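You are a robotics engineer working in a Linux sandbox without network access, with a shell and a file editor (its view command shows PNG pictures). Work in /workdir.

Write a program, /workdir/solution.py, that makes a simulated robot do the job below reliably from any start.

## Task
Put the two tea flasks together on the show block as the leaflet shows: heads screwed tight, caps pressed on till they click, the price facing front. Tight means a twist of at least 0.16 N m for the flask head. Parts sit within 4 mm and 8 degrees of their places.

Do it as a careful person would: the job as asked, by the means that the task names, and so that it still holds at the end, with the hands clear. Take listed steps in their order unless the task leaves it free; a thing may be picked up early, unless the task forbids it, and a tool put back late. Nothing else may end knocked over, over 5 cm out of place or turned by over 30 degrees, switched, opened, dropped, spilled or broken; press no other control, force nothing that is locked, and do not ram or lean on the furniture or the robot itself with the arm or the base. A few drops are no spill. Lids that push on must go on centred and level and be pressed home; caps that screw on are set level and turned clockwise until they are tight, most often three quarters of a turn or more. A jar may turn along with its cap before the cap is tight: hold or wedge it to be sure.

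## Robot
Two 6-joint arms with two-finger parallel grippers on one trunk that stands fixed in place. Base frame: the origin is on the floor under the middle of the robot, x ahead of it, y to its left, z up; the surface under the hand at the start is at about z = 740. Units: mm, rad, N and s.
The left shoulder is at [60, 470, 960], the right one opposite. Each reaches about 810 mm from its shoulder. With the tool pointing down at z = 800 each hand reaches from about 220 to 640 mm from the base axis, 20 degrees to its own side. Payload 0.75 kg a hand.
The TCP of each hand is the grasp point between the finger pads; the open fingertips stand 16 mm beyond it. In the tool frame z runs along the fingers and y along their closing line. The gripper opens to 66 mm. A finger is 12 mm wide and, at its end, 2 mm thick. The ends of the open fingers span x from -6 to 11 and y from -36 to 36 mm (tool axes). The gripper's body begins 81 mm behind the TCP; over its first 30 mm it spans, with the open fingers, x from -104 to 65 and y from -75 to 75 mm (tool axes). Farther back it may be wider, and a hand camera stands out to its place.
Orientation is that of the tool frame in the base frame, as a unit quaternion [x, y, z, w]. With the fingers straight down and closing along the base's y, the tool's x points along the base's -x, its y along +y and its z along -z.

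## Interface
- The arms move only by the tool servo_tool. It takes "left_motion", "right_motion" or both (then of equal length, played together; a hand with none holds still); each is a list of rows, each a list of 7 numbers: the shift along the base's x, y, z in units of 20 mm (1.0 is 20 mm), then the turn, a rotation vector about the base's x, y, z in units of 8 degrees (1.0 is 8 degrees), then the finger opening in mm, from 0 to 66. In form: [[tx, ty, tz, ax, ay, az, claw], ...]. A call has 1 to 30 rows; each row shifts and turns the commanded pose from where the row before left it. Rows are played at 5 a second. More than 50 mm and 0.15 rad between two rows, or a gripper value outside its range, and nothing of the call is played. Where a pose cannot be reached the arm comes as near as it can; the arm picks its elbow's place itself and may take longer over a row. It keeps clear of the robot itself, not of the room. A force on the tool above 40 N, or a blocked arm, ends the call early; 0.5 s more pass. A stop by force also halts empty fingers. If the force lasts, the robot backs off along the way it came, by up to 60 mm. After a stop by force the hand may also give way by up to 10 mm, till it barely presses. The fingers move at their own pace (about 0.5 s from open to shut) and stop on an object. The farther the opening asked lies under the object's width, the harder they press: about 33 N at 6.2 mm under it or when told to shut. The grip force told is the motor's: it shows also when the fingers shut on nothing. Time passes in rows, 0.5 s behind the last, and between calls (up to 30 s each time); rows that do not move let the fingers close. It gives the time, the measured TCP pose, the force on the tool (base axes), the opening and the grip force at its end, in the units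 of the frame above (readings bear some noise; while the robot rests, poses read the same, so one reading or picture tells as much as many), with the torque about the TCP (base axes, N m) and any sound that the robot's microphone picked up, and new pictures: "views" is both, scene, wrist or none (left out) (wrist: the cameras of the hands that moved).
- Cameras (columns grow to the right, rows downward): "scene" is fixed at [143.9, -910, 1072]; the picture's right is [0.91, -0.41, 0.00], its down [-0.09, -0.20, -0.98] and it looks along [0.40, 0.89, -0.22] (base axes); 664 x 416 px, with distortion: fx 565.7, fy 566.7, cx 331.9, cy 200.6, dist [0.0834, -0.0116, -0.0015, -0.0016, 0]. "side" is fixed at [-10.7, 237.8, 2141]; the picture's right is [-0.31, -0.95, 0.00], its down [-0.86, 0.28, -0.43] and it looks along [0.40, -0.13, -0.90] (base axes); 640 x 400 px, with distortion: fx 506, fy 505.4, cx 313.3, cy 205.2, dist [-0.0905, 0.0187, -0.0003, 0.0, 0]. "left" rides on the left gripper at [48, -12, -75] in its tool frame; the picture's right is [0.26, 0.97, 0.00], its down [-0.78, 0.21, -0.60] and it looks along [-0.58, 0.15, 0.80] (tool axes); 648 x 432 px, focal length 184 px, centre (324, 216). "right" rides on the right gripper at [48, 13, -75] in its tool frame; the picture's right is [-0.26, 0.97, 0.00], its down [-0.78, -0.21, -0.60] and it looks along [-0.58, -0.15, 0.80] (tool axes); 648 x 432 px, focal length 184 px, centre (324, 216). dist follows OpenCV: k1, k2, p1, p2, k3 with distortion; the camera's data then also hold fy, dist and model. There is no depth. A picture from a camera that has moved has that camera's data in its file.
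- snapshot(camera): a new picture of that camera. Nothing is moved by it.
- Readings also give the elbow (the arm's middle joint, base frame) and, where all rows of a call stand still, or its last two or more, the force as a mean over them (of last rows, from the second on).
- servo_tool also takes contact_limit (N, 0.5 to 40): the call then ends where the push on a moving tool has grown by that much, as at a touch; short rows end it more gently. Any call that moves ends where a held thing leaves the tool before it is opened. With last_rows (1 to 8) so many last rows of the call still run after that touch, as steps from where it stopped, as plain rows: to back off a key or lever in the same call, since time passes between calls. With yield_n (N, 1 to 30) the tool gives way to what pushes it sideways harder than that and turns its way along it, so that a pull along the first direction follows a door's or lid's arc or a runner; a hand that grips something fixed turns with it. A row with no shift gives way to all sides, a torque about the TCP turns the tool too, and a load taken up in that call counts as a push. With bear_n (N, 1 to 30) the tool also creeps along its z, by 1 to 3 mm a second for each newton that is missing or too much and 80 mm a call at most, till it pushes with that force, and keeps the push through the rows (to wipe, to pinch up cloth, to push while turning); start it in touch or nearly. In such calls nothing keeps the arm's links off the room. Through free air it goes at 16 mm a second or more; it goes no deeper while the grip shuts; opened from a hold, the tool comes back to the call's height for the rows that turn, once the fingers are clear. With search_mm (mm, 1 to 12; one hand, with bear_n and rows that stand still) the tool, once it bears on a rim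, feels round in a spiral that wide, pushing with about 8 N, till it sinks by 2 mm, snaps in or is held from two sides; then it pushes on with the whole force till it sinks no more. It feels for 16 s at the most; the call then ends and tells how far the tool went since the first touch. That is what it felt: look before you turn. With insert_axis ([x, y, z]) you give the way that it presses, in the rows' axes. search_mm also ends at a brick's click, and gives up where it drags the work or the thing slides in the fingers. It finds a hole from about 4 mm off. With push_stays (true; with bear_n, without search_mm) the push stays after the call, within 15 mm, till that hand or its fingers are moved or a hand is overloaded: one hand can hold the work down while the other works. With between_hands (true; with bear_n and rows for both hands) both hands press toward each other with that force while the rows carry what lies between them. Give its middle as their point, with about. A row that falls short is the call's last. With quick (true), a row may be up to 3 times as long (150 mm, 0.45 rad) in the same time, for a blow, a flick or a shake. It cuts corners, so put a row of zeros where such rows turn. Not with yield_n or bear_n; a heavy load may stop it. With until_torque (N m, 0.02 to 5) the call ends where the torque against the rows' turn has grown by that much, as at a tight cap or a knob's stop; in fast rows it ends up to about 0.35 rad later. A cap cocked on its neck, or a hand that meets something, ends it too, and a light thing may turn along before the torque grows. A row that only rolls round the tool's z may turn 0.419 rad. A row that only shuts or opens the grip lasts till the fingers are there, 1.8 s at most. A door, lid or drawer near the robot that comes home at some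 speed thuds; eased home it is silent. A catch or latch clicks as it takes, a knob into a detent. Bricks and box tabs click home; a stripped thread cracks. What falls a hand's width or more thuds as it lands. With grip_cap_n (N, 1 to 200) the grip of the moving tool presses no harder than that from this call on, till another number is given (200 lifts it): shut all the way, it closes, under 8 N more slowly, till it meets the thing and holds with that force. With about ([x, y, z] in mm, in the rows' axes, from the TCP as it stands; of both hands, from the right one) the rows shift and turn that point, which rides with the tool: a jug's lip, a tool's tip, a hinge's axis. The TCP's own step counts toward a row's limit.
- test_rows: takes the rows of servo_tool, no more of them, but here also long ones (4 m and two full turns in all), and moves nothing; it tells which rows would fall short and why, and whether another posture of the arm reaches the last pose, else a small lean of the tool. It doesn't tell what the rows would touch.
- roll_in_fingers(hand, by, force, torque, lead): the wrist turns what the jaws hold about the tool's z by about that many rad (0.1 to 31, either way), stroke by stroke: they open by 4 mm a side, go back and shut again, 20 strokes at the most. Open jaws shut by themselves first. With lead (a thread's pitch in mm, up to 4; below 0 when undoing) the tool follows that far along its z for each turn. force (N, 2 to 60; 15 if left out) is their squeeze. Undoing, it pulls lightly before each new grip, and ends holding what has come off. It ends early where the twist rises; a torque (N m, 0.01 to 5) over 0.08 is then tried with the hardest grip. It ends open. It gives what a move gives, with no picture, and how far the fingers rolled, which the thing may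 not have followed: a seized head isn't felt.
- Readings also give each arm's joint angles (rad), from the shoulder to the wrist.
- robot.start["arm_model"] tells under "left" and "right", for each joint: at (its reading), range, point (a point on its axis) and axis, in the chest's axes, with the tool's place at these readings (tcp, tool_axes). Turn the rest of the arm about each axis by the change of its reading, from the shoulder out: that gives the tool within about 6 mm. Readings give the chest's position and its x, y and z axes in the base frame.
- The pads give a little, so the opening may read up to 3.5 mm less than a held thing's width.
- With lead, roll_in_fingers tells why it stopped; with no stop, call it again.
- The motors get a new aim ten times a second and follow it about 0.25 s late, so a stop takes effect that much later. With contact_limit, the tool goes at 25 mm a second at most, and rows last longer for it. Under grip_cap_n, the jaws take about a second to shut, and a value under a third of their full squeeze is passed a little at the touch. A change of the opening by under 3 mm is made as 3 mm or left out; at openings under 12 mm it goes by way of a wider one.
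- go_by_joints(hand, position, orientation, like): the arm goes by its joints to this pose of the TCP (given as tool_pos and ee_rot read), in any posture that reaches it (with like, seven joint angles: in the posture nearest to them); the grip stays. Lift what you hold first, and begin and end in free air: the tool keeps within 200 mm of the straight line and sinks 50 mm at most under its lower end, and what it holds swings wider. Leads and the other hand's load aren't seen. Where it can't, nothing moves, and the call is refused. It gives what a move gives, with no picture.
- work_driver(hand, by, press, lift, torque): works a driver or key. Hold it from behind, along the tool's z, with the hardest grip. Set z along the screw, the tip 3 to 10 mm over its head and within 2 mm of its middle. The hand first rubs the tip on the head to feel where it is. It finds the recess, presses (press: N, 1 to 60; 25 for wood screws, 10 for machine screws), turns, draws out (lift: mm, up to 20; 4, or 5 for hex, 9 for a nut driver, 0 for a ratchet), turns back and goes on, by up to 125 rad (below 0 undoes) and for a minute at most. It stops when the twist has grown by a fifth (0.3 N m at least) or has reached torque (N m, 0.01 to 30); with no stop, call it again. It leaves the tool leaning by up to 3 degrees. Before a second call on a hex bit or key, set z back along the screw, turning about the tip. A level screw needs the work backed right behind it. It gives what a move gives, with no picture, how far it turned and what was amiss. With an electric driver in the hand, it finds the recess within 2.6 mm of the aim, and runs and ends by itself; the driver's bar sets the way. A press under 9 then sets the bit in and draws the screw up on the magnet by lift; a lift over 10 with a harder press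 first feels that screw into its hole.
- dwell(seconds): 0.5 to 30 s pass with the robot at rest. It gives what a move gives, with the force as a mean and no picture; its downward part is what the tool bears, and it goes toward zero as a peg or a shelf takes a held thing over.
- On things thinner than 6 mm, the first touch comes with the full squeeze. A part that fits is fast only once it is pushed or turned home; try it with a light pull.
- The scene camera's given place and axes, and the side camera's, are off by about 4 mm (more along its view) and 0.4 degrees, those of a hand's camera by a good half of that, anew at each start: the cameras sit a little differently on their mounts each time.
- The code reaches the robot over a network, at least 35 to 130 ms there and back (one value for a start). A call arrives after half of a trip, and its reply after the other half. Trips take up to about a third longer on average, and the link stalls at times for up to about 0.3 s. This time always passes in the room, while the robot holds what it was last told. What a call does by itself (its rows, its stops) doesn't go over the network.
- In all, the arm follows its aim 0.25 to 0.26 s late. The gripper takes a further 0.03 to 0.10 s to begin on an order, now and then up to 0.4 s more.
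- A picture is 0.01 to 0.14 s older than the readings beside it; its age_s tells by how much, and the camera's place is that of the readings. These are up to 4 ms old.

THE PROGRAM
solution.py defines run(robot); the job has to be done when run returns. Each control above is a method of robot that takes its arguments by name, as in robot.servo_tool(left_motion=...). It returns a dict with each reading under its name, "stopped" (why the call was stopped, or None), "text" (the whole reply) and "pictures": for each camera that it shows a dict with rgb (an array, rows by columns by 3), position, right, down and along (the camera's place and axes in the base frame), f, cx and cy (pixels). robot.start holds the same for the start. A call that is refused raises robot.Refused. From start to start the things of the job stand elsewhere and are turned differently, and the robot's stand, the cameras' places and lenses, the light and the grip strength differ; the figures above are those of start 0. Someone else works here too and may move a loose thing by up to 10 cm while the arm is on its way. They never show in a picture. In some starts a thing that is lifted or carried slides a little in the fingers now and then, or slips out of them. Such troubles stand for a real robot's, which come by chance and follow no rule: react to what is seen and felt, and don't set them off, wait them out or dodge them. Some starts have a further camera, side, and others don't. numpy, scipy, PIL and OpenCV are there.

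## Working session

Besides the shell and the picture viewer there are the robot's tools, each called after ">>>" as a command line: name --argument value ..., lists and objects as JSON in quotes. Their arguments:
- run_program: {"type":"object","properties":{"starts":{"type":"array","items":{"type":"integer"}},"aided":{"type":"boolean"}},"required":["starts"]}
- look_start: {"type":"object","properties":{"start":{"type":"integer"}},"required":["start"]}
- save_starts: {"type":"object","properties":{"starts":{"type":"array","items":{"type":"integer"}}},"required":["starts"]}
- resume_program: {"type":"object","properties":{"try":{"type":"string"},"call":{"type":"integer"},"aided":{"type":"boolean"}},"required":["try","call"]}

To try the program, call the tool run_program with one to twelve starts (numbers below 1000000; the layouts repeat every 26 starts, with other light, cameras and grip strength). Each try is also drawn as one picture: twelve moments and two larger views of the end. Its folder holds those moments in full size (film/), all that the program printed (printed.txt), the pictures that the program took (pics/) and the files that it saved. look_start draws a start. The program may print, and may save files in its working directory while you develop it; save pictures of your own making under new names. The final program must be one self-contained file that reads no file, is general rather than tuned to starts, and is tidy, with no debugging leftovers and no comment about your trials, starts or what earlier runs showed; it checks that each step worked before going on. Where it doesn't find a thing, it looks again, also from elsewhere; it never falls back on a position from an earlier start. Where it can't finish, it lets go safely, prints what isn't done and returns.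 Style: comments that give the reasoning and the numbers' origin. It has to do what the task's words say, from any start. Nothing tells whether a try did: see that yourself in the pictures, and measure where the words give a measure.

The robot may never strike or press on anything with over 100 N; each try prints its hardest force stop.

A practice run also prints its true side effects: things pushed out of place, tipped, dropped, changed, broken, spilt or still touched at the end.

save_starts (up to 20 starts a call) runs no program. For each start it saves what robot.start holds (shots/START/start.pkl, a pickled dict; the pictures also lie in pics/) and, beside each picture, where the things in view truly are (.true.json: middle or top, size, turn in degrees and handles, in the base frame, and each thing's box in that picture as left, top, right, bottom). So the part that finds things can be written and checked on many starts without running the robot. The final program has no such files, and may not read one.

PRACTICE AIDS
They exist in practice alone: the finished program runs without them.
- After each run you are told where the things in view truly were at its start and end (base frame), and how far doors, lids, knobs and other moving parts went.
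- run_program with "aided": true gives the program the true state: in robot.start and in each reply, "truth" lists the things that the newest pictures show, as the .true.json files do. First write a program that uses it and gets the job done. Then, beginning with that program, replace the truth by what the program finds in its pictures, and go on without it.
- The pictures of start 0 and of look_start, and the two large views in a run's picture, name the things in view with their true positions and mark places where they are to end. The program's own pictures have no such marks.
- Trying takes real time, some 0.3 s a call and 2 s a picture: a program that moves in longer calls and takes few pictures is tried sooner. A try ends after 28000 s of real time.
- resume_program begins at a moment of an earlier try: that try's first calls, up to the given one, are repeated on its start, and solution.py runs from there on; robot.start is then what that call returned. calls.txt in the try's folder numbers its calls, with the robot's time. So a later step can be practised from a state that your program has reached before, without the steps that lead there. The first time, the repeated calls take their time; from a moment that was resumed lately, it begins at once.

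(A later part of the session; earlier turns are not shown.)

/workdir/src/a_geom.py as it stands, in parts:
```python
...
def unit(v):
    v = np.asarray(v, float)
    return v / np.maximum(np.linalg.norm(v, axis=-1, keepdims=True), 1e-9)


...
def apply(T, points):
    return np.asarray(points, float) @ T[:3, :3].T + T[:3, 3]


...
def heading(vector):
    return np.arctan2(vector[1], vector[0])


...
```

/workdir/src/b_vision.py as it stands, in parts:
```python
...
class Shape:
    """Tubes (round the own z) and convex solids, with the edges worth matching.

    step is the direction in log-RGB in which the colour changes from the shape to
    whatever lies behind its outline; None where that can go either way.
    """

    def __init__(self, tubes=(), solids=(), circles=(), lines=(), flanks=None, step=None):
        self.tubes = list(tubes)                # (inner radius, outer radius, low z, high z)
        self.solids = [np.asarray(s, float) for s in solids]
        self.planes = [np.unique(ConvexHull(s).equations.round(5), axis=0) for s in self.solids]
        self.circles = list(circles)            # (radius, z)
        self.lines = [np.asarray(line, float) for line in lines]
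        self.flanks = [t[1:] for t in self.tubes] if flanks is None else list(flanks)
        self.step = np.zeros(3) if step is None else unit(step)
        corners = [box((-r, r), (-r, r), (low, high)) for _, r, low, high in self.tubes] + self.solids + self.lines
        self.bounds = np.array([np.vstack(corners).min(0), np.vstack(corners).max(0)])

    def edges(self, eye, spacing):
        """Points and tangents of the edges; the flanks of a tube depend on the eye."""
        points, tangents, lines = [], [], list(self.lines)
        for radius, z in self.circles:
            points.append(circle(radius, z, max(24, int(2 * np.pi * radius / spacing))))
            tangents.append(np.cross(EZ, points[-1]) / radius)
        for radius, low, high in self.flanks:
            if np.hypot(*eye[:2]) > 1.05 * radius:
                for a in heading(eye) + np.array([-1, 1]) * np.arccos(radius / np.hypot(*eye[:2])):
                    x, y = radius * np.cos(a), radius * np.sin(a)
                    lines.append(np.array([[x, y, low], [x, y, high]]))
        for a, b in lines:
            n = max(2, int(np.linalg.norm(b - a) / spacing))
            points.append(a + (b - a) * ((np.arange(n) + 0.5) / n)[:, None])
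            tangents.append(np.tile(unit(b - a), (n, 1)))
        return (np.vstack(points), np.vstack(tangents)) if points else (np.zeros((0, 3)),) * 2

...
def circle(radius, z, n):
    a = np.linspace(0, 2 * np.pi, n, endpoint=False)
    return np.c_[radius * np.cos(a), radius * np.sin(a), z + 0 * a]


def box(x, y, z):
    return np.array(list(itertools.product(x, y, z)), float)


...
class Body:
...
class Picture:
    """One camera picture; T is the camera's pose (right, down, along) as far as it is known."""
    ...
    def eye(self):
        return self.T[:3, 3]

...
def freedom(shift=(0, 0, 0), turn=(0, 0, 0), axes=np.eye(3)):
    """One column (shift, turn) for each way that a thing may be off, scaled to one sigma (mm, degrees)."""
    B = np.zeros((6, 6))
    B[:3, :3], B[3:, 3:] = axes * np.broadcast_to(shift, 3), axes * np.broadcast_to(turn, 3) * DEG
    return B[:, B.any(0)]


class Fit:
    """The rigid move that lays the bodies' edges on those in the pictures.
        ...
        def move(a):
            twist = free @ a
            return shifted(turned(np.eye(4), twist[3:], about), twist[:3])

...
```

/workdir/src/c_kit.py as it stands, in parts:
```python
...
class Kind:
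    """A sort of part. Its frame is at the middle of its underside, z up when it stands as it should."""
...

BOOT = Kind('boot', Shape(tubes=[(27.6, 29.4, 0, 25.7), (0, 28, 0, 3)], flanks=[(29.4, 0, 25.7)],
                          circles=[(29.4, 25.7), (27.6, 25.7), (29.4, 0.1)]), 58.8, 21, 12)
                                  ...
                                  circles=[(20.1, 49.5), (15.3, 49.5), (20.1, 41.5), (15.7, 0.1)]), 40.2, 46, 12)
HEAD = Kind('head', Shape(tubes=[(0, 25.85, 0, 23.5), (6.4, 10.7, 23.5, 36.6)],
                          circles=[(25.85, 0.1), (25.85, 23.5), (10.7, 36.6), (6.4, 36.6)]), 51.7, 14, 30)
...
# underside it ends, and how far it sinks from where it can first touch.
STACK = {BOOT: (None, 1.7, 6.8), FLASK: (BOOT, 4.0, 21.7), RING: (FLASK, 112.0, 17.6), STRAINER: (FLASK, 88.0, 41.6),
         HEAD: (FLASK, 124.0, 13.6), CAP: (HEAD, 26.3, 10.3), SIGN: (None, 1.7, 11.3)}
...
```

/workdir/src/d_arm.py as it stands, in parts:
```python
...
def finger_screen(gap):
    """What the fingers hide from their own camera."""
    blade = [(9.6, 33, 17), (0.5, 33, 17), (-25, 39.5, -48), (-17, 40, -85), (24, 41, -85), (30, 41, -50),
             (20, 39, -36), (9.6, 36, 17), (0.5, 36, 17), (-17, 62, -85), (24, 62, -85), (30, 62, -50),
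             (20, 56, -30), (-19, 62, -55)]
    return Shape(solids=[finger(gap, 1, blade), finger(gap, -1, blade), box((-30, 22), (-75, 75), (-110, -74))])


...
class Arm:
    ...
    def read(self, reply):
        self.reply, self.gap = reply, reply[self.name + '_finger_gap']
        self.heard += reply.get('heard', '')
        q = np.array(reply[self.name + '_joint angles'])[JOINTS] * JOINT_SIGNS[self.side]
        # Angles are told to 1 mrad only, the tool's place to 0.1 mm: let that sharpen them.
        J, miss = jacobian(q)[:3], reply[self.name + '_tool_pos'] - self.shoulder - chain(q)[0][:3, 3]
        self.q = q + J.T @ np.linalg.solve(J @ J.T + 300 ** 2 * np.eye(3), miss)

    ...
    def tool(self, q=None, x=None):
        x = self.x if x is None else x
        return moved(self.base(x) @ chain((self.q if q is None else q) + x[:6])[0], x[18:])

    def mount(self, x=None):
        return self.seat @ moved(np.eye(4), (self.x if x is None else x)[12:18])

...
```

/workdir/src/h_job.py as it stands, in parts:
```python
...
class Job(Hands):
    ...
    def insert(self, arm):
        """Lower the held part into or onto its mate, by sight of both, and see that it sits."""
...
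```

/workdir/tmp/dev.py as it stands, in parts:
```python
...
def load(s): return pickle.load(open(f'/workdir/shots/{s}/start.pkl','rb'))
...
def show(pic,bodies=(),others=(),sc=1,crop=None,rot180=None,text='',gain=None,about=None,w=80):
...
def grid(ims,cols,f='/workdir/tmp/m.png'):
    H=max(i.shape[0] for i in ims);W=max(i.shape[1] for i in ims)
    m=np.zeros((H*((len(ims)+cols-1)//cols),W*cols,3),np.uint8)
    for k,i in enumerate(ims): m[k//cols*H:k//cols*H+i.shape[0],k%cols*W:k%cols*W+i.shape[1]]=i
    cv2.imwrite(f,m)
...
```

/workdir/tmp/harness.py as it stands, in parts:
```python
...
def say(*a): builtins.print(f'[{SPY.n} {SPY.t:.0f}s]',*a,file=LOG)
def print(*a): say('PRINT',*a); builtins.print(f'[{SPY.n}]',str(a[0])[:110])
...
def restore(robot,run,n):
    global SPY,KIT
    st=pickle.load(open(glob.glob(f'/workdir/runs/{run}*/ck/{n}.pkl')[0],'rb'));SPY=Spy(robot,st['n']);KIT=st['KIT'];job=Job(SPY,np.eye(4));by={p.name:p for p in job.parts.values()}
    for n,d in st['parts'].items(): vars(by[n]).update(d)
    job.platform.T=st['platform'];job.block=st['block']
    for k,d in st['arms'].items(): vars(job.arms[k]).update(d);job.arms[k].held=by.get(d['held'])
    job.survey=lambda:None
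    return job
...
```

```bash
cd /workdir; sed -n 151,185p runs/022_start26/dev.txt | cut -c1-170; echo; grep -n "" runs/022_start27/dev.txt | sed -n '14,22p;60,84p' | cut -c1-150; python3 - <<'E'
import glob,cv2,numpy as np
fs=[]
for r,ns in (('022_start26',(22,66,106,126,271,273,287)),('022_start27',(126,))):
    for n in ns: fs+=sorted(glob.glob(f'/workdir/runs/{r}/fits/{n:04d}_*'))
cols=4;W=330
m=np.zeros((W*((len(fs)+cols-1)//cols),W*cols,3),np.uint8)
for k,f in enumerate(fs):
    i=cv2.imread(f);s=W/max(i.shape);i=cv2.resize(i,None,fx=s,fy=s,interpolation=cv2.INTER_AREA)[:W,:W];m[k//cols*W:k//cols*W+i.shape[0],k%cols*W:k%cols*W+i.shape[1]]=i
cv2.imwrite('/workdir/tmp/m.png',m)
E
```

```text
[273 490s]  held  0.68/1 gap 39.4 pad [-2.  -0.7 46.4] e-t [ 0.3  0.2 -0.4] tilt 1/0 z897
[273 490s]  rest left flask True 0.56/12 e-t [-1.5  0.1 -0.3] tilt 1/0 z764
[280 502s]   settle 7 [-0.1 -0.5  3.4] [-0.3  0.2  0.3]
[281 502s]  held  0.69/1 gap 39.4 pad [-2.1 -0.7 46.4] e-t [ 0.7 -0.2 -0. ] tilt 0/1 z895
[281 502s]  rest left flask True 0.56/12 e-t [-1.   0.  -0.2] tilt 1/0 z764
[282 505s]   settle 1 [-0.2  0.1  0.2] [-0.1  0.3  0.4]
[283 505s]  held  0.69/1 gap 39.4 pad [-2.2 -0.7 46.4] e-t [ 0.3  0.6 -0.8] tilt 0/1 z898
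[283 505s]  rest left flask True 0.55/12 e-t [-1.   0.1 -0.4] tilt 1/0 z764
[285 508s]  held  0.73/1 gap 39.4 pad [ 0.7  0.2 45.9] e-t [-3.   0.9  0.2] tilt 1/1 z885
[287 512s]  held  0.76/1 gap 39.4 pad [ 1.3  0.4 45.8] e-t [-3.8  1.1 -0.3] tilt 1/2 z857
[287 512s] PRINT Trying again: the left strainer does not go in.
[288 516s] == left strainer  ['left'] pics 77
[290 517s]  held  0.69/1 gap 39.4 pad [ 1.4  0.4 45.8] e-t [-3.7  1.  -0.5] tilt 0/1 z918
[290 517s]  rest left flask True 0.49/12 e-t [-1.  -0.3 -0.6] tilt 1/0 z764
[292 519s]  held  0.73/1 gap 39.4 pad [ 1.4  0.4 45.8] e-t [-3.6  1.7  0.6] tilt 0/1 z896
[292 519s]  rest left flask True 0.56/12 e-t [-0.7  0.3 -0.3] tilt 1/0 z764
[294 522s]  held  0.74/1 gap 39.4 pad [ 1.8  0.5 45.7] e-t [-4.5  0.9  0.2] tilt 1/2 z886
[296 526s]  held  0.75/1 gap 39.4 pad [ 1.1  0.4 45.8] e-t [-3.   1.1 -0.2] tilt 1/2 z858
[296 526s] PRINT Trying again: the left strainer does not go in.
[297 529s] == left strainer  ['left'] pics 81
[299 532s]  held  0.71/1 gap 39.4 pad [ 1.   0.2 45.8] e-t [-2.2  1.3  0.3] tilt 4/3 z919
[299 532s]  rest left flask True 0.52/12 e-t [-2.4  2.3 -0.1] tilt 1/0 z764
[301 534s]  held  0.70/1 gap 39.4 pad [ 2.   0.3 45.8] e-t [-3.2  2.4 -0.1] tilt 1/1 z901
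[301 534s]  rest left flask True 0.47/12 e-t [-6.6  6.  -0.3] tilt 1/0 z764
[308 546s]   settle 7 [ 0.1 -0.7  2.3] [-0.2  0.2  0.1]
[309 546s]  held  0.70/1 gap 39.4 pad [-0.1  0.2 45.9] e-t [-1.8  0.8 -0.4] tilt 1/1 z895
[309 546s]  rest left flask True 0.43/12 e-t [-7.8  6.9 -0. ] tilt 1/0 z764
[310 550s]   settle 1 [-0.3  0.1  0.8] [-0.3  0.1  0.2]
[311 550s]  held  0.72/1 gap 39.4 pad [ 0.1  0.1 45.9] e-t [-2.3  1.4 -0.2] tilt 0/1 z898
[311 550s]  rest left flask True 0.43/12 e-t [-7.1  6.9 -0.3] tilt 1/0 z764
[313 552s]  held  0.74/1 gap 39.4 pad [ 1.   0.4 45.7] e-t [-2.   2.3 -0.5] tilt 4/3 z892
[313 552s] PRINT Trying again: the left strainer does not go in.
[314 555s] == left strainer  ['left'] pics 86
[316 558s]  held  0.62/1 gap 39.4 pad [-1.8 -0.7 45.7] e-t [-0.3  0.2 -0.7] tilt 0/0 z921
[316 558s]  rest left flask True 0.53/12 e-t [-2.6  1.3 -0.7] tilt 1/0 z764

14:[20 38s] == left boot  [] pics 8
15:[20 38s]  plan left left boot to [ 15.6  60.1 760. ] tilt 45 world tilt 45 az -30 [-6.   4.4 23.9 -1.5 -4.3  0.8]
16:[22 55s]  rest left boot True 0.74/1 e-t [ 3.1  0.5 -2.3] tilt 0/0 z748
17:[29 66s]   settle 7 [-0.1  1.4  0.6] [-0.2 -0.1  0.4]
18:[31 68s]  rest left boot True 0.78/1 e-t [ 2.2 -3.4 -1.1] tilt 0/0 z748
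19:[33 71s]   settle 1 [-0.5  0.4  0.4] [-0.2 -0.   0. ]
20:[36 74s]  held  0.73/1 gap 57.7 pad [ 0.3 -0.4 20.3] e-t [ 1.7  0.4 -0.4] tilt 1/1 z775
21:[36 74s] == left boot  ['left'] pics 11
22:[38 80s]  held  0.77/1 gap 57.7 pad [ 0.3 -0.5 20.4] e-t [ 1.  -0.7 -1.3] tilt 1/1 z786
60:[126 216s] PRINT Trying again: the left boot is not in its place.
61:[126 216s] == left flask  ['left'] pics 32
62:[128 217s]  held  0.75/1 gap 51.4 pad [ 0.8  0.  88.7] e-t [ 0.7  0.1 -3.4] tilt 0/1 z812
63:[128 217s]  rest left boot False 0.00/12 e-t [ 0.3  0.3 -0.1] tilt 0/0 z760
64:[128 217s] PRINT Trying again: the left boot is not in its place.
65:[128 217s] == left flask  ['left'] pics 33
66:[130 218s]  held  0.74/1 gap 51.4 pad [ 1.   0.1 90.6] e-t [ 1.   0.2 -4.8] tilt 0/1 z814
67:[130 218s]  rest left boot False 0.00/12 e-t [ 0.3  0.3 -0.1] tilt 0/0 z760
68:[130 218s] PRINT Trying again: the left boot is not in its place.
69:[130 218s] == left flask  ['left'] pics 34
70:[132 219s]  held  0.73/1 gap 51.4 pad [ 1.1  0.1 90.7] e-t [ 0.7 -0.5 -4.6] tilt 0/1 z814
71:[132 219s]  rest left boot False 0.00/12 e-t [ 0.3  0.3 -0.1] tilt 0/0 z760
72:[132 219s] PRINT Trying again: the left boot is not in its place.
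73:[132 219s] == left flask  ['left'] pics 35
74:[134 221s]  held  0.74/1 gap 51.4 pad [ 1.1  0.1 90.8] e-t [ 0.9 -0.5 -4.5] tilt 0/1 z815
75:[134 221s]  rest left boot False 0.00/12 e-t [ 0.3  0.3 -0.1] tilt 0/0 z760
76:[134 221s] PRINT Trying again: the left boot is not in its place.
77:[134 221s] == left flask  ['left'] pics 36
78:[136 222s]  held  0.74/1 gap 51.4 pad [ 1.1  0.1 90.8] e-t [ 0.8  0.2 -5.1] tilt 0/1 z815
79:[136 222s]  rest left boot False 0.00/12 e-t [ 0.3  0.3 -0.1] tilt 0/0 z760
80:[136 222s] PRINT Trying again: the left boot is not in its place.
81:[136 222s] == left flask  ['left'] pics 37
82:[138 223s]  held  0.73/1 gap 51.4 pad [ 1.1  0.1 90.8] e-t [ 0.5  0.1 -4.7] tilt 0/1 z814
83:[138 223s]  rest left boot False 0.00/12 e-t [ 0.3  0.3 -0.1] tilt 0/0 z760
84:[138 223s] PRINT Trying again: the left boot is not in its place.
```

View /workdir/tmp/m.png

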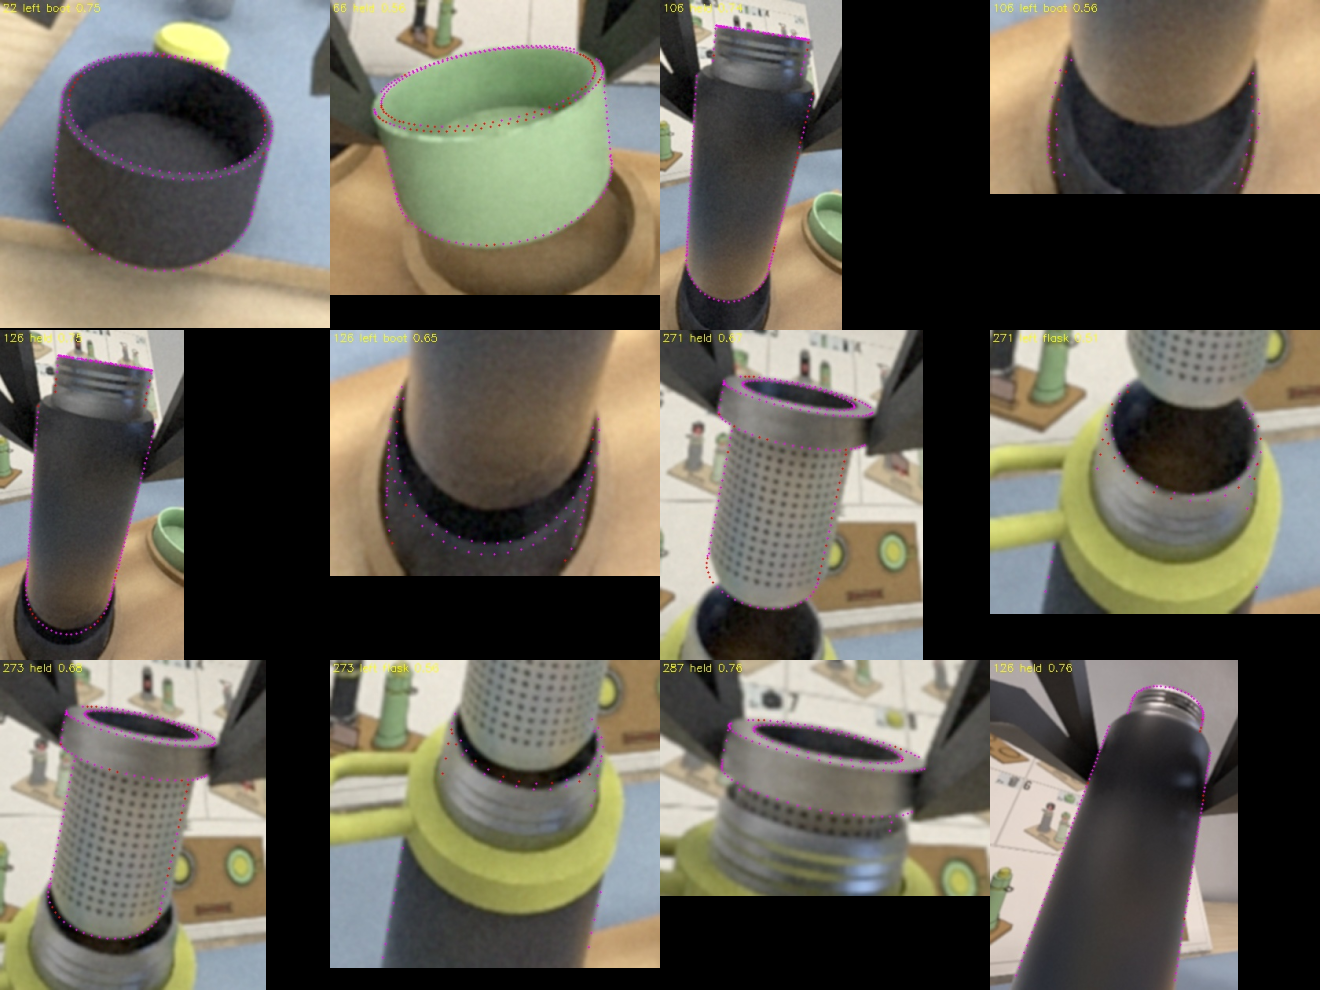

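```bash
cd /workdir; ls runs/022_start26/pics | head -4; ls runs/022_start26/pics | grep png | sed -n '45,80p' | tr '\n' ' '; grep -n snapshot runs/022_start26/calls.txt | sed -n '47,50p;69,73p'
```

```text
000_left.json
000_left.png
000_right.json
000_right.png
170_right.png 172_right.png 175_right.png 177_right.png 179_right.png 182_right.png 187_left.png 190_left.png 200_left.png 204_left.png 206_left.png 215_left.png 224_left.png 232_left.png 240_left.png 242_left.png 245_left.png 250_right.png 253_right.png 257_right.png 261_right.png 263_right.png 271_right.png 280_right.png 286_right.png 288_right.png 290_right.png 294_right.png 298_left.png 301_left.png 307_left.png 309_left.png 311_left.png 319_left.png 322_left.png 324_left.png 159:159 284.2 s snapshot
162:162 288.8 s snapshot
171:171 302.0 s snapshot
174:174 312.0 s snapshot
261:261 468.5 s snapshot
264:264 473.4 s snapshot
269:269 481.5 s snapshot
271:271 487.9 s snapshot
273:273 490.0 s snapshot
```

```bash
cd /workdir; cat >> tmp/dev.py <<'E'
def run_pic(run,n):
    d=glob.glob(f'/workdir/runs/{run}*')[0]
    ns=[int(l.split()[0]) for l in open(d+'/calls.txt') if 'snapshot' in l]
    fs=sorted([f for f in glob.glob(d+'/pics/*.png') if not f.split('/')[-1].startswith('000')],key=lambda f:int(f.split('/')[-1].split('_')[0]))
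    f=fs[ns.index(n)-len(ns)]; j=json.load(open(f[:-4]+'.json')); j['rgb']=cv2.imread(f)[...,::-1]
    return j
E
cat > tmp/t24.py <<'E'
exec(open('/workdir/tmp/dev.py').read())
ims=[]
for n,box_ in ((271,(250,120,430,330)),(269,(250,120,430,330)),(264,(250,120,430,330)),(171,(220,100,460,330)),(162,(220,100,460,330)),(212,(200,120,480,400))):
    j=run_pic('022_start26',n); im=j['rgb'][box_[1]:box_[3],box_[0]:box_[2],::-1]; sc=440/max(im.shape)
    ims.append(cv2.resize(np.clip(255*(im/np.percentile(im,98)*.9)**.8,0,255).astype(np.uint8),None,fx=sc,fy=sc,interpolation=cv2.INTER_CUBIC)[::-1,::-1])
grid(ims,3)
E
python3 tmp/t24.py
```

```text
(no output)
```

View /workdir/tmp/m.png

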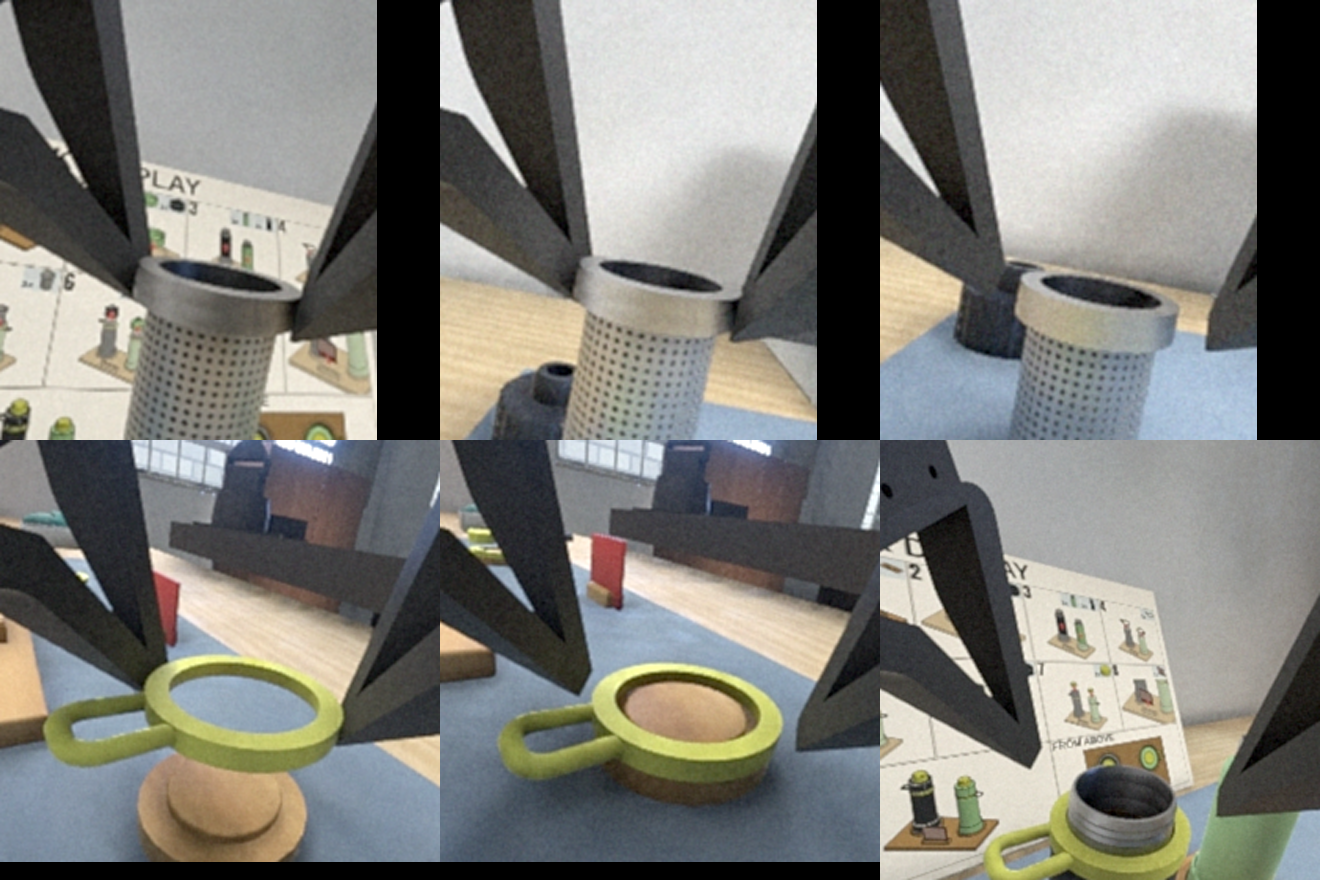

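```bash
cd /workdir; python3 - <<'E'
s=open('src/b_vision.py').read()
s=s.replace('''    """Tubes (round the own z) and convex solids, with the edges worth matching.
''','''    """Tubes (round the own z), convex solids and thin rods, with the edges worth matching.
''').replace("solids=(), circles=(), lines=(), flanks=None, step=None):","solids=(), rods=(), circles=(), lines=(), flanks=None, step=None):")
s=s.replace('''        self.solids = [np.asarray(s, float) for s in solids]
''','''        self.rods = [(np.asarray(a, float), np.asarray(b, float), radius) for a, b, radius in rods]
        self.solids = [np.asarray(s, float) for s in solids] + [prism(*rod) for rod in self.rods]
''').replace('''        """Points and tangents of the edges; the flanks of a tube depend on the eye."""''','''        """Points and tangents of the edges; the flanks of tubes and rods depend on the eye."""''')
s=s.replace('''        for a, b in lines:
''','''        for a, b, radius in self.rods:
            lines += [np.array([a, b]) + side * radius * unit(np.cross(b - a, eye - a)) for side in (1, -1)]
        for a, b in lines:
''')
s=s.replace('''def box(x, y, z):''','''def prism(a, b, radius):
    rim = Rotation.align_vectors([b - a], [EZ])[0].apply(circle(radius, 0, 8))
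    return np.vstack([a + rim, b + rim])


def box(x, y, z):''')
open('src/b_vision.py','w').write(s)
E
cat > tmp/t25.py <<'E'
exec(open('/workdir/tmp/dev.py').read())
class R: Refused=KeyError; start=load(0)
def case(ck,side,ns):
    st=pickle.load(open(f'/workdir/runs/022_start26/ck/{ck}.pkl','rb')); a=Arm(R,side,np.eye(4)); vars(a).update(st['arms'][side]); ps=[]
    for n in ns:
        p=Picture(run_pic('022_start26',n)); p.T=a.mount(); p.screens=[Body(finger_screen(a.gap),inv(a.mount()))]; ps.append(p)
    return [ps,a.in_hand]
def strainer(r,zc,ri,ch,H):
    return Shape(tubes=[(0,r,ch,zc),(0,r-ch,0,ch),(ri,20.1,zc,H)],flanks=[(r,ch+1,zc),(20.1,zc,H)],circles=[(20.1,H),(ri,H),(20.1,zc),(r-.3*ch,.3*ch)])
def ring(ri,H,y0,y1,z,r,x1,xe):
    return Shape(tubes=[(ri,27.3,0,H)],rods=[((27,s*y0,z),(x1,s*y1,z),r) for s in (1,-1)]+[((xe,-3,z),(xe,3,z),r)],circles=[(27.3,H),(ri,H),(27.3,.1)])
def boot(ri,H,ch): return Shape(tubes=[(ri,29.4,ch,H),(0,28,0,3)],flanks=[(29.4,ch,H)],circles=[(29.4,H),(ri,H),(29.4-.3*ch,.3*ch+.1)])
def flask(hb,rn,ri,ch): return Shape(tubes=[(0,25.6,ch,hb),(0,23.5,hb,113),(ri,rn,113,129.6)],flanks=[(25.6,ch,hb),(rn,114,129.6)],circles=[(25.6-.3*ch,.3*ch+.1),(ri,129.6),(rn,129.6)])
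which=sys.argv[1]
f,x,cases={'s':(strainer,[15.7,41.5,15.3,1.5,49.5],lambda:[case(269,1,(269,271,273))]),
 'r':(ring,[20.8,5.8,8,8,3,2,42,46],lambda:[case(171,1,(171,174,176)),case(223,-1,(223,226,228))]),
 'b':(boot,[27.6,25.7,.5],lambda:[case(30,1,(30,32,34)),case(64,-1,(64,))])}[which]
cases=cases(); x=np.array(x,float)
def score(x,keep=False):
    t=0
    for c in cases:
        fit=Fit(c[0],[Body(f(*x),c[1])],[],PAD,freedom(2,3),((5,False),(3,False)) if keep else ((3,False),))
        if keep: c[1]=fit.move@c[1]
        t+=fit.support
    return t/len(cases)
for step in (1,.6,.4,.25,.15):
    best=score(x,True); best=score(x)
    for k in range(len(x)):
        for d in (step,-step):
            for _ in range(3):
                y=x.copy(); y[k]+=d
                if y[k]<.05: break
                s=score(y)
                if s>best+.001: best,x=s,y
                else: break
    print(step,round(best,3),x,[apply(inv(c[1]),PAD) for c in cases],[heading((inv(c[1]))[:3,1])/DEG for c in cases],flush=True)
grid([show(p,[Body(f(*x),c[1])],sc=2.5,about=apply(c[1],(10*(which=='r'),0,25*(which=='s'))),w=85) for c in cases for p in c[0][:3 if which=='s' else 2]][:3],3,f'/workdir/tmp/m{which}.png')
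E
export OMP_NUM_THREADS=1 OPENBLAS_NUM_THREADS=1; (python3 tmp/t25.py s > tmp/o1.txt 2>&1; python3 tmp/t25.py b >> tmp/o1.txt 2>&1 ) & python3 tmp/t25.py r > tmp/o2.txt 2>&1; wait; cat tmp/o1.txt tmp/o2.txt; python3 -c "
import cv2,numpy as np
cv2.imwrite('/workdir/tmp/m.png',np.vstack([cv2.imread(f'/workdir/tmp/m{k}.png') for k in 'srb']))"
```

```text
1 0.75 [16.7 40.5 15.3  3.5 50.5] [array([-1.39, -0.5 , 46.29])] [np.float64(89.64598514463377)]
0.6 0.751 [16.7 40.5 15.3  4.1 50.5] [array([-2.65, -0.3 , 47.49])] [np.float64(89.67708595484108)]
0.4 0.768 [16.3 40.5 15.3  5.3 50.5] [array([-2.34, -0.27, 47.44])] [np.float64(89.67764700817068)]
0.25 0.771 [16.3  40.5  15.05  5.3  50.5 ] [array([-0.89, -0.07, 47.18])] [np.float64(89.67666469518257)]
0.15 0.772 [16.3  40.8  15.05  5.3  50.5 ] [array([-0.78, -0.05, 47.15])] [np.float64(89.67000107688855)]
1 0.809 [27.6 25.7  1.5] [array([-0.23, -0.22, 19.36]), array([ 0.41,  0.02, 19.21])] [np.float64(89.73796936203401), np.float64(90.5740895214855)]
0.6 0.81 [27.6 25.7  1.5] [array([ 0.37, -0.13, 19.21]), array([ 0.85, -0.05, 19.2 ])] [np.float64(89.73135505408216), np.float64(90.58352561144794)]
0.4 0.811 [27.6 25.7  1.5] [array([ 0.37, -0.13, 19.21]), array([ 0.86, -0.05, 19.2 ])] [np.float64(89.72821430754476), np.float64(90.58869187684368)]
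0.25 0.81 [27.6 25.7  1.5] [array([ 0.37, -0.13, 19.21]), array([ 0.86, -0.05, 19.19])] [np.float64(89.72506579634656), np.float64(90.59390968593321)]
0.15 0.811 [27.6 25.7  1.5] [array([ 0.37, -0.13, 19.2 ]), array([ 0.86, -0.05, 19.19])] [np.float64(89.7219263276167), np.float64(90.5991243967443)]
1 0.779 [20.8  5.8  8.   9.   3.   2.  39.  47. ] [array([-0.27, -0.03,  4.91]), array([-0.44,  0.27,  3.47])] [np.float64(-48.27220676331199), np.float64(-132.50038839554253)]
0.6 0.806 [21.4  5.8  8.   9.   3.   2.6 39.  47. ] [array([-0.24, -0.01,  4.94]), array([-0.47,  0.3 ,  3.45])] [np.float64(-48.1238699137011), np.float64(-131.74709531448588)]
0.4 0.822 [21.4  6.2  8.   9.   3.   2.2 39.  47. ] [array([0.23, 0.6 , 5.39]), array([ 0.02, -0.3 ,  3.88])] [np.float64(-47.311421819841996), np.float64(-132.38606617036703)]
0.25 0.831 [21.4   6.2   8.25  9.    3.25  2.45 39.   46.75] [array([0.24, 0.66, 5.76]), array([-0.14, -0.17,  4.12])] [np.float64(-46.96059936161804), np.float64(-132.83293643991777)]
0.15 0.835 [21.25  6.05  8.25  8.85  3.25  2.45 39.   46.75] [array([0.21, 0.65, 5.76]), array([-0.07, -0.26,  4.19])] [np.float64(-47.22960633155595), np.float64(-132.4995588438699)]
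```

View /workdir/tmp/m.png

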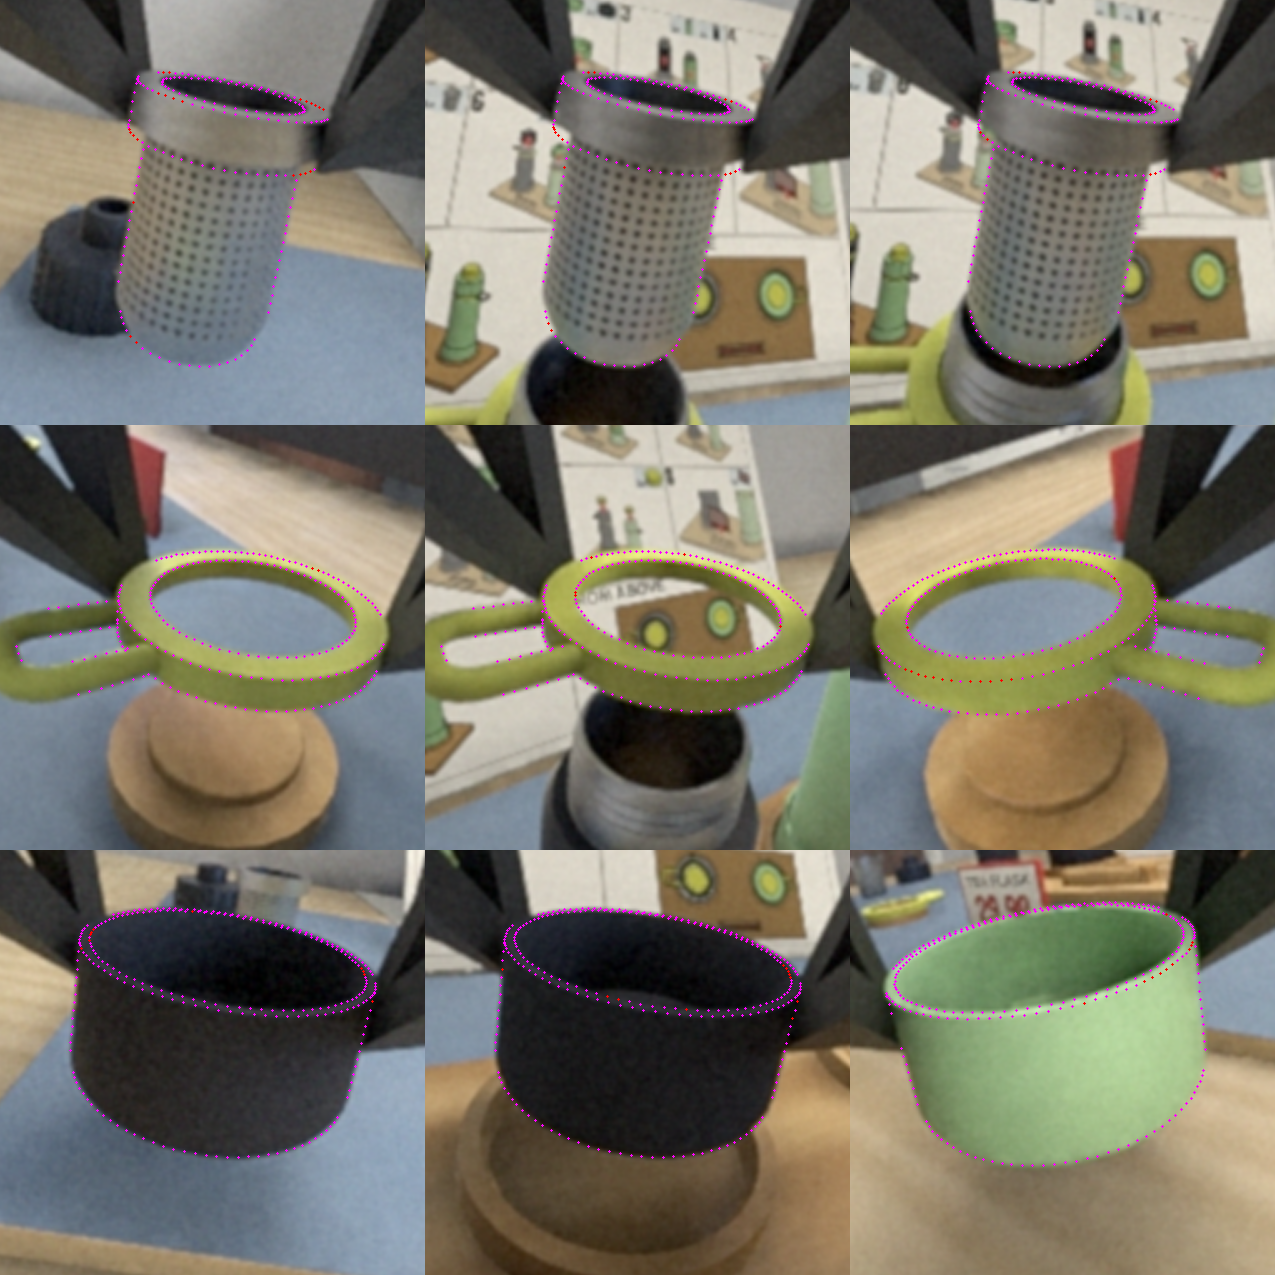

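```bash
cd /workdir; python3 - <<'E'
s=open('src/c_kit.py').read()
a=s.index("BOOT = Kind("); b=s.index("HEAD = Kind(")
s=s[:a]+'''BOOT = Kind('boot', Shape(tubes=[(27.6, 29.4, 1.5, 25.7), (0, 28, 0, 3)], flanks=[(29.4, 1.5, 25.7)],
                          circles=[(29.4, 25.7), (27.6, 25.7), (29, 0.5)]), 58.8, 21, 12)
FLASK = Kind('flask', Shape(tubes=[(0, 25.6, 0, 110), (0, 23.5, 110, 113), (17.9, 19.3, 113, 129.6)],
                            flanks=[(25.6, 0, 110), (19.3, 114, 129.6)],
                            circles=[(25.6, 0.1), (17.9, 129.6), (19.3, 129.6)]), 51.2, 70, 25)
LOOP = Kind('loop', Shape(rods=[((27, 8.3 * s, 3.1), (41, 8.9 * s, 3.1), 2.4) for s in (1, -1)]
                          + [((46.7, -4, 3.1), (46.7, 4, 3.1), 2.4)]), 22, 4, 0, round_=False)
RING = Kind('carry ring', Shape(tubes=[(21.2, 27.3, 0, 6)], rods=LOOP.shape.rods,
                                circles=[(27.3, 6), (21.2, 6), (27.3, 0.1)]), 54.6, 4, 12, round_=False)
STRAINER = Kind('strainer', Shape(tubes=[(0, 16.2, 4, 42), (0, 12.5, 0, 4), (15.1, 20.1, 42, 50)],
                                  flanks=[(16.2, 5, 42), (20.1, 42, 50)],
                                  circles=[(20.1, 50), (15.1, 50), (20.1, 42), (14.9, 1.3)]), 40.2, 47, 12)
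'''+s[b:]
s=s.replace("STRAINER: (FLASK, 88.0, 41.6)","STRAINER: (FLASK, 87.6, 42.0)")
open('src/c_kit.py','w').write(s)
E
cat > solution.py <<'E'
exec(open('/workdir/tmp/harness.py').read())
_play=Arm.play
def play(s,path,push=(0,0,0),free=True):
    q0=s.q;w0=s.way.copy();_play(s,path,push,free)
    say('    play',len(path),'free' if free else '    ','go',((path[-1]-q0)*1e3).round().astype(int),'miss',(path[-1]-s.q)*1e3,'way',''.join('+' if w>0 else '-' for w in s.way),'lag',((s.order-s.q)*1e3).round().astype(int),'mm',apply(s.tool(path[-1]),PAD)-apply(s.tool(),PAD))
Arm.play=play
@guarded
def run(robot):
    job=restore(robot,'022_start26',171)
    job.insert(job.arms[1])
E
```

```text
(no output)
```

>>> resume_program --try "022_start26" --call 171 --aided true

```text
start 26: the program ran to its end; ended at 327 s after 16 calls; force stops 0; side effects: none; picture: runs/023_start26/film.png
truly, at the start (base frame, mm): flask boot middle [404.0, 378.0, 761.0], turned -73.0 degrees; tea flask middle [648.0, 217.0, 813.0], turned 51.0 degrees; tea strainer middle [561.0, 357.0, 773.0], turned 26.0 degrees; carry ring middle [484.0, 175.0, 759.0], turned 0.0 degrees; flask boot middle [323.0, -113.0, 753.0], turned 39.0 degrees; tea flask middle [634.0, -217.0, 813.0], turned 39.0 degrees; tea strainer middle [709.0, -303.0, 773.0], turned -123.0 degrees; carry ring middle [484.0, -175.0, 759.0], turned 0.0 degrees; price sign middle [428.0, 0.0, 772.0], turned -90.0 degrees; flask head middle [649.0, 393.0, 766.0], turned -23.0 degrees; spout cap middle [473.0, 370.0, 757.0], turned -90.0 degrees; flask head middle [659.0, -396.0, 766.0], turned 137.0 degrees; spout cap middle [473.0, -370.0, 757.0], turned -90.0 degrees; blue kit board middle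 [553.0, 0.0, 750.0], turned -90.0 degrees; show block middle [576.0, 0.0, 760.0], turned -90.0 degrees
truly, at the end (base frame, mm): flask boot middle [592.0, 60.0, 773.0], turned -104.0 degrees; tea flask middle [593.0, 61.0, 829.0], turned 31.0 degrees; tea strainer middle [561.0, 357.0, 773.0], turned 26.0 degrees; carry ring middle [593.0, 72.0, 879.0], turned 89.0 degrees; flask boot middle [591.0, -59.0, 773.0], turned 30.0 degrees; tea flask middle [591.0, -58.0, 829.0], turned 49.0 degrees; tea strainer middle [709.0, -303.0, 773.0], turned -123.0 degrees; carry ring middle [484.0, -175.0, 759.0], turned 0.0 degrees; price sign middle [428.0, 0.0, 772.0], turned -90.0 degrees; flask head middle [649.0, 393.0, 766.0], turned -23.0 degrees; spout cap middle [473.0, 370.0, 757.0], turned -90.0 degrees; flask head middle [659.0, -396.0, 766.0], turned 137.0 degrees; spout cap middle [473.0, -370.0, 757.0], turned -90.0 degrees; show block middle [576.0, 0.0, 760.0], turned -90.0 degrees; blue kit board middle [553.0, 0.0, 750.0], turned -90.0 degrees; flask leaflet middle [833.0, 0.0, 873.0], turned -90.0 degrees
```

```bash
cd /workdir; cut -c1-200 runs/023*/dev.txt | sed 's/  */ /g'
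```

```text
[173 312s] play 41 free go [ -199 -94 -277 374 -527 -1816] miss [ 1.2 -5.8 9.3 -6.5 -1.5 8.5] way -++--+ lag [ -2 -13 9 -10 -11 11] mm [-1.1 0.6 0.4]
[174 312s] held 0.83/1 gap 53.4 pad [0.2 0.6 5.5] e-t [ 0.1 -1.1 -2. ] tilt 0/0 yaw 88/88 z918
[174 312s] rest left flask True 0.64/1 e-t [-0.7 0.2 -1.1] tilt 0/0 z764
[175 314s] play 7 free go [ -9 -3 69 20 -71 -46] miss [-2.3 -1.4 -1.2 4.3 3.2 -6.5] way --++-- lag [ -5 -54 5 5 -7 -9] mm [-0.8 -0.6 1. ]
[176 314s] held 0.83/1 gap 53.4 pad [0.3 0.7 5.6] e-t [ 0. -0.8 -2.4] tilt 0/0 yaw 90/90 z898
[176 314s] rest left flask True 0.74/1 e-t [-0.8 0.2 -1.3] tilt 0/0 z764
[177 315s] play 3 go [ 0 0 0 -6 4 3] miss [ 0.8 1. -8.3 0.7 4.5 -3.5] way --+-++ lag [ -4 -52 -3 -2 2 -2] mm [ 1.1 -0.1 2.2]
[178 318s] play 12 free go [ -3 -4 -2 17 -2 -17] miss [ 0.8 -1.6 0.9 -7.3 -1.2 4.9] way -++--+ lag [ -2 -13 6 -10 -10 7] mm [-0.2 -0.5 1. ]
[179 319s] play 3 go [ 0 0 0 -4 -1 2] miss [ 0.2 -1.1 -0.1 -3.1 0.6 2.1] way -++--+ lag [ -2 -14 6 -6 -9 4] mm [-0.2 -0.3 0.8]
[179 319s] settle 3 [-0.2 -0.3 1.6] [-0.2 0. -0.1]
[180 319s] held 0.82/1 gap 53.4 pad [0.3 0.7 5.6] e-t [ 0.8 -1.2 -2.2] tilt 0/0 yaw 90/90 z897
[180 319s] rest left flask True 0.73/1 e-t [-0.6 0.1 -1.4] tilt 1/0 z764
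[181 322s] play 7 go [ 0 9 21 -4 -30 6] miss [ 0.1 -1.3 2.1 0.8 -1.4 -7.6] way -++--+ lag [ -2 -14 8 -2 -11 -6] mm [-0. 0.2 0.2]
[182 322s] held 0.65/1 gap 53.4 pad [0.2 0.5 7. ] e-t [ 0.5 -0.4 -3.3] tilt 3/6 yaw 90/90 z881
[183 324s] play 6 go [ 0 9 16 -4 -24 6] miss [ 0.1 -0.9 6.7 -2. -1.3 -4.4] way -++--+ lag [ -2 -14 12 -5 -11 -2] mm [-1.1 0.6 -1.9]
[184 324s] held 0.77/1 gap 53.4 pad [-0.1 0.2 5.5] e-t [ 0.3 -0.6 -2.1] tilt 6/6 yaw 90/89 z873
[186 327s] play 7 free go [ 3 -71 32 4 39 -4] miss [ 0. -5.1 5.5 0.5 -5.9 -4.5] way +-+++- lag [ 1 -58 11 1 -8 -6] mm [0.2 0.1 1.7]
[187 327s] seated left carry ring True 0.81/1 (array([ 1.6, -1.1, -1.2]), np.float64(0.5)) bo(1,-0 z760 y-104 t0) fl(2,1 z764 y31 t0) ri(2,12 z876 y89 t0)
[187 327s] DONE bo(1,-0 z760 y-104 t0) fl(2,1 z764 y31 t0) ri(2,12 z876 y89 t0) | bo(-0,1 z760 y30 t0) fl(-0,2 z764 y49 t0)
```

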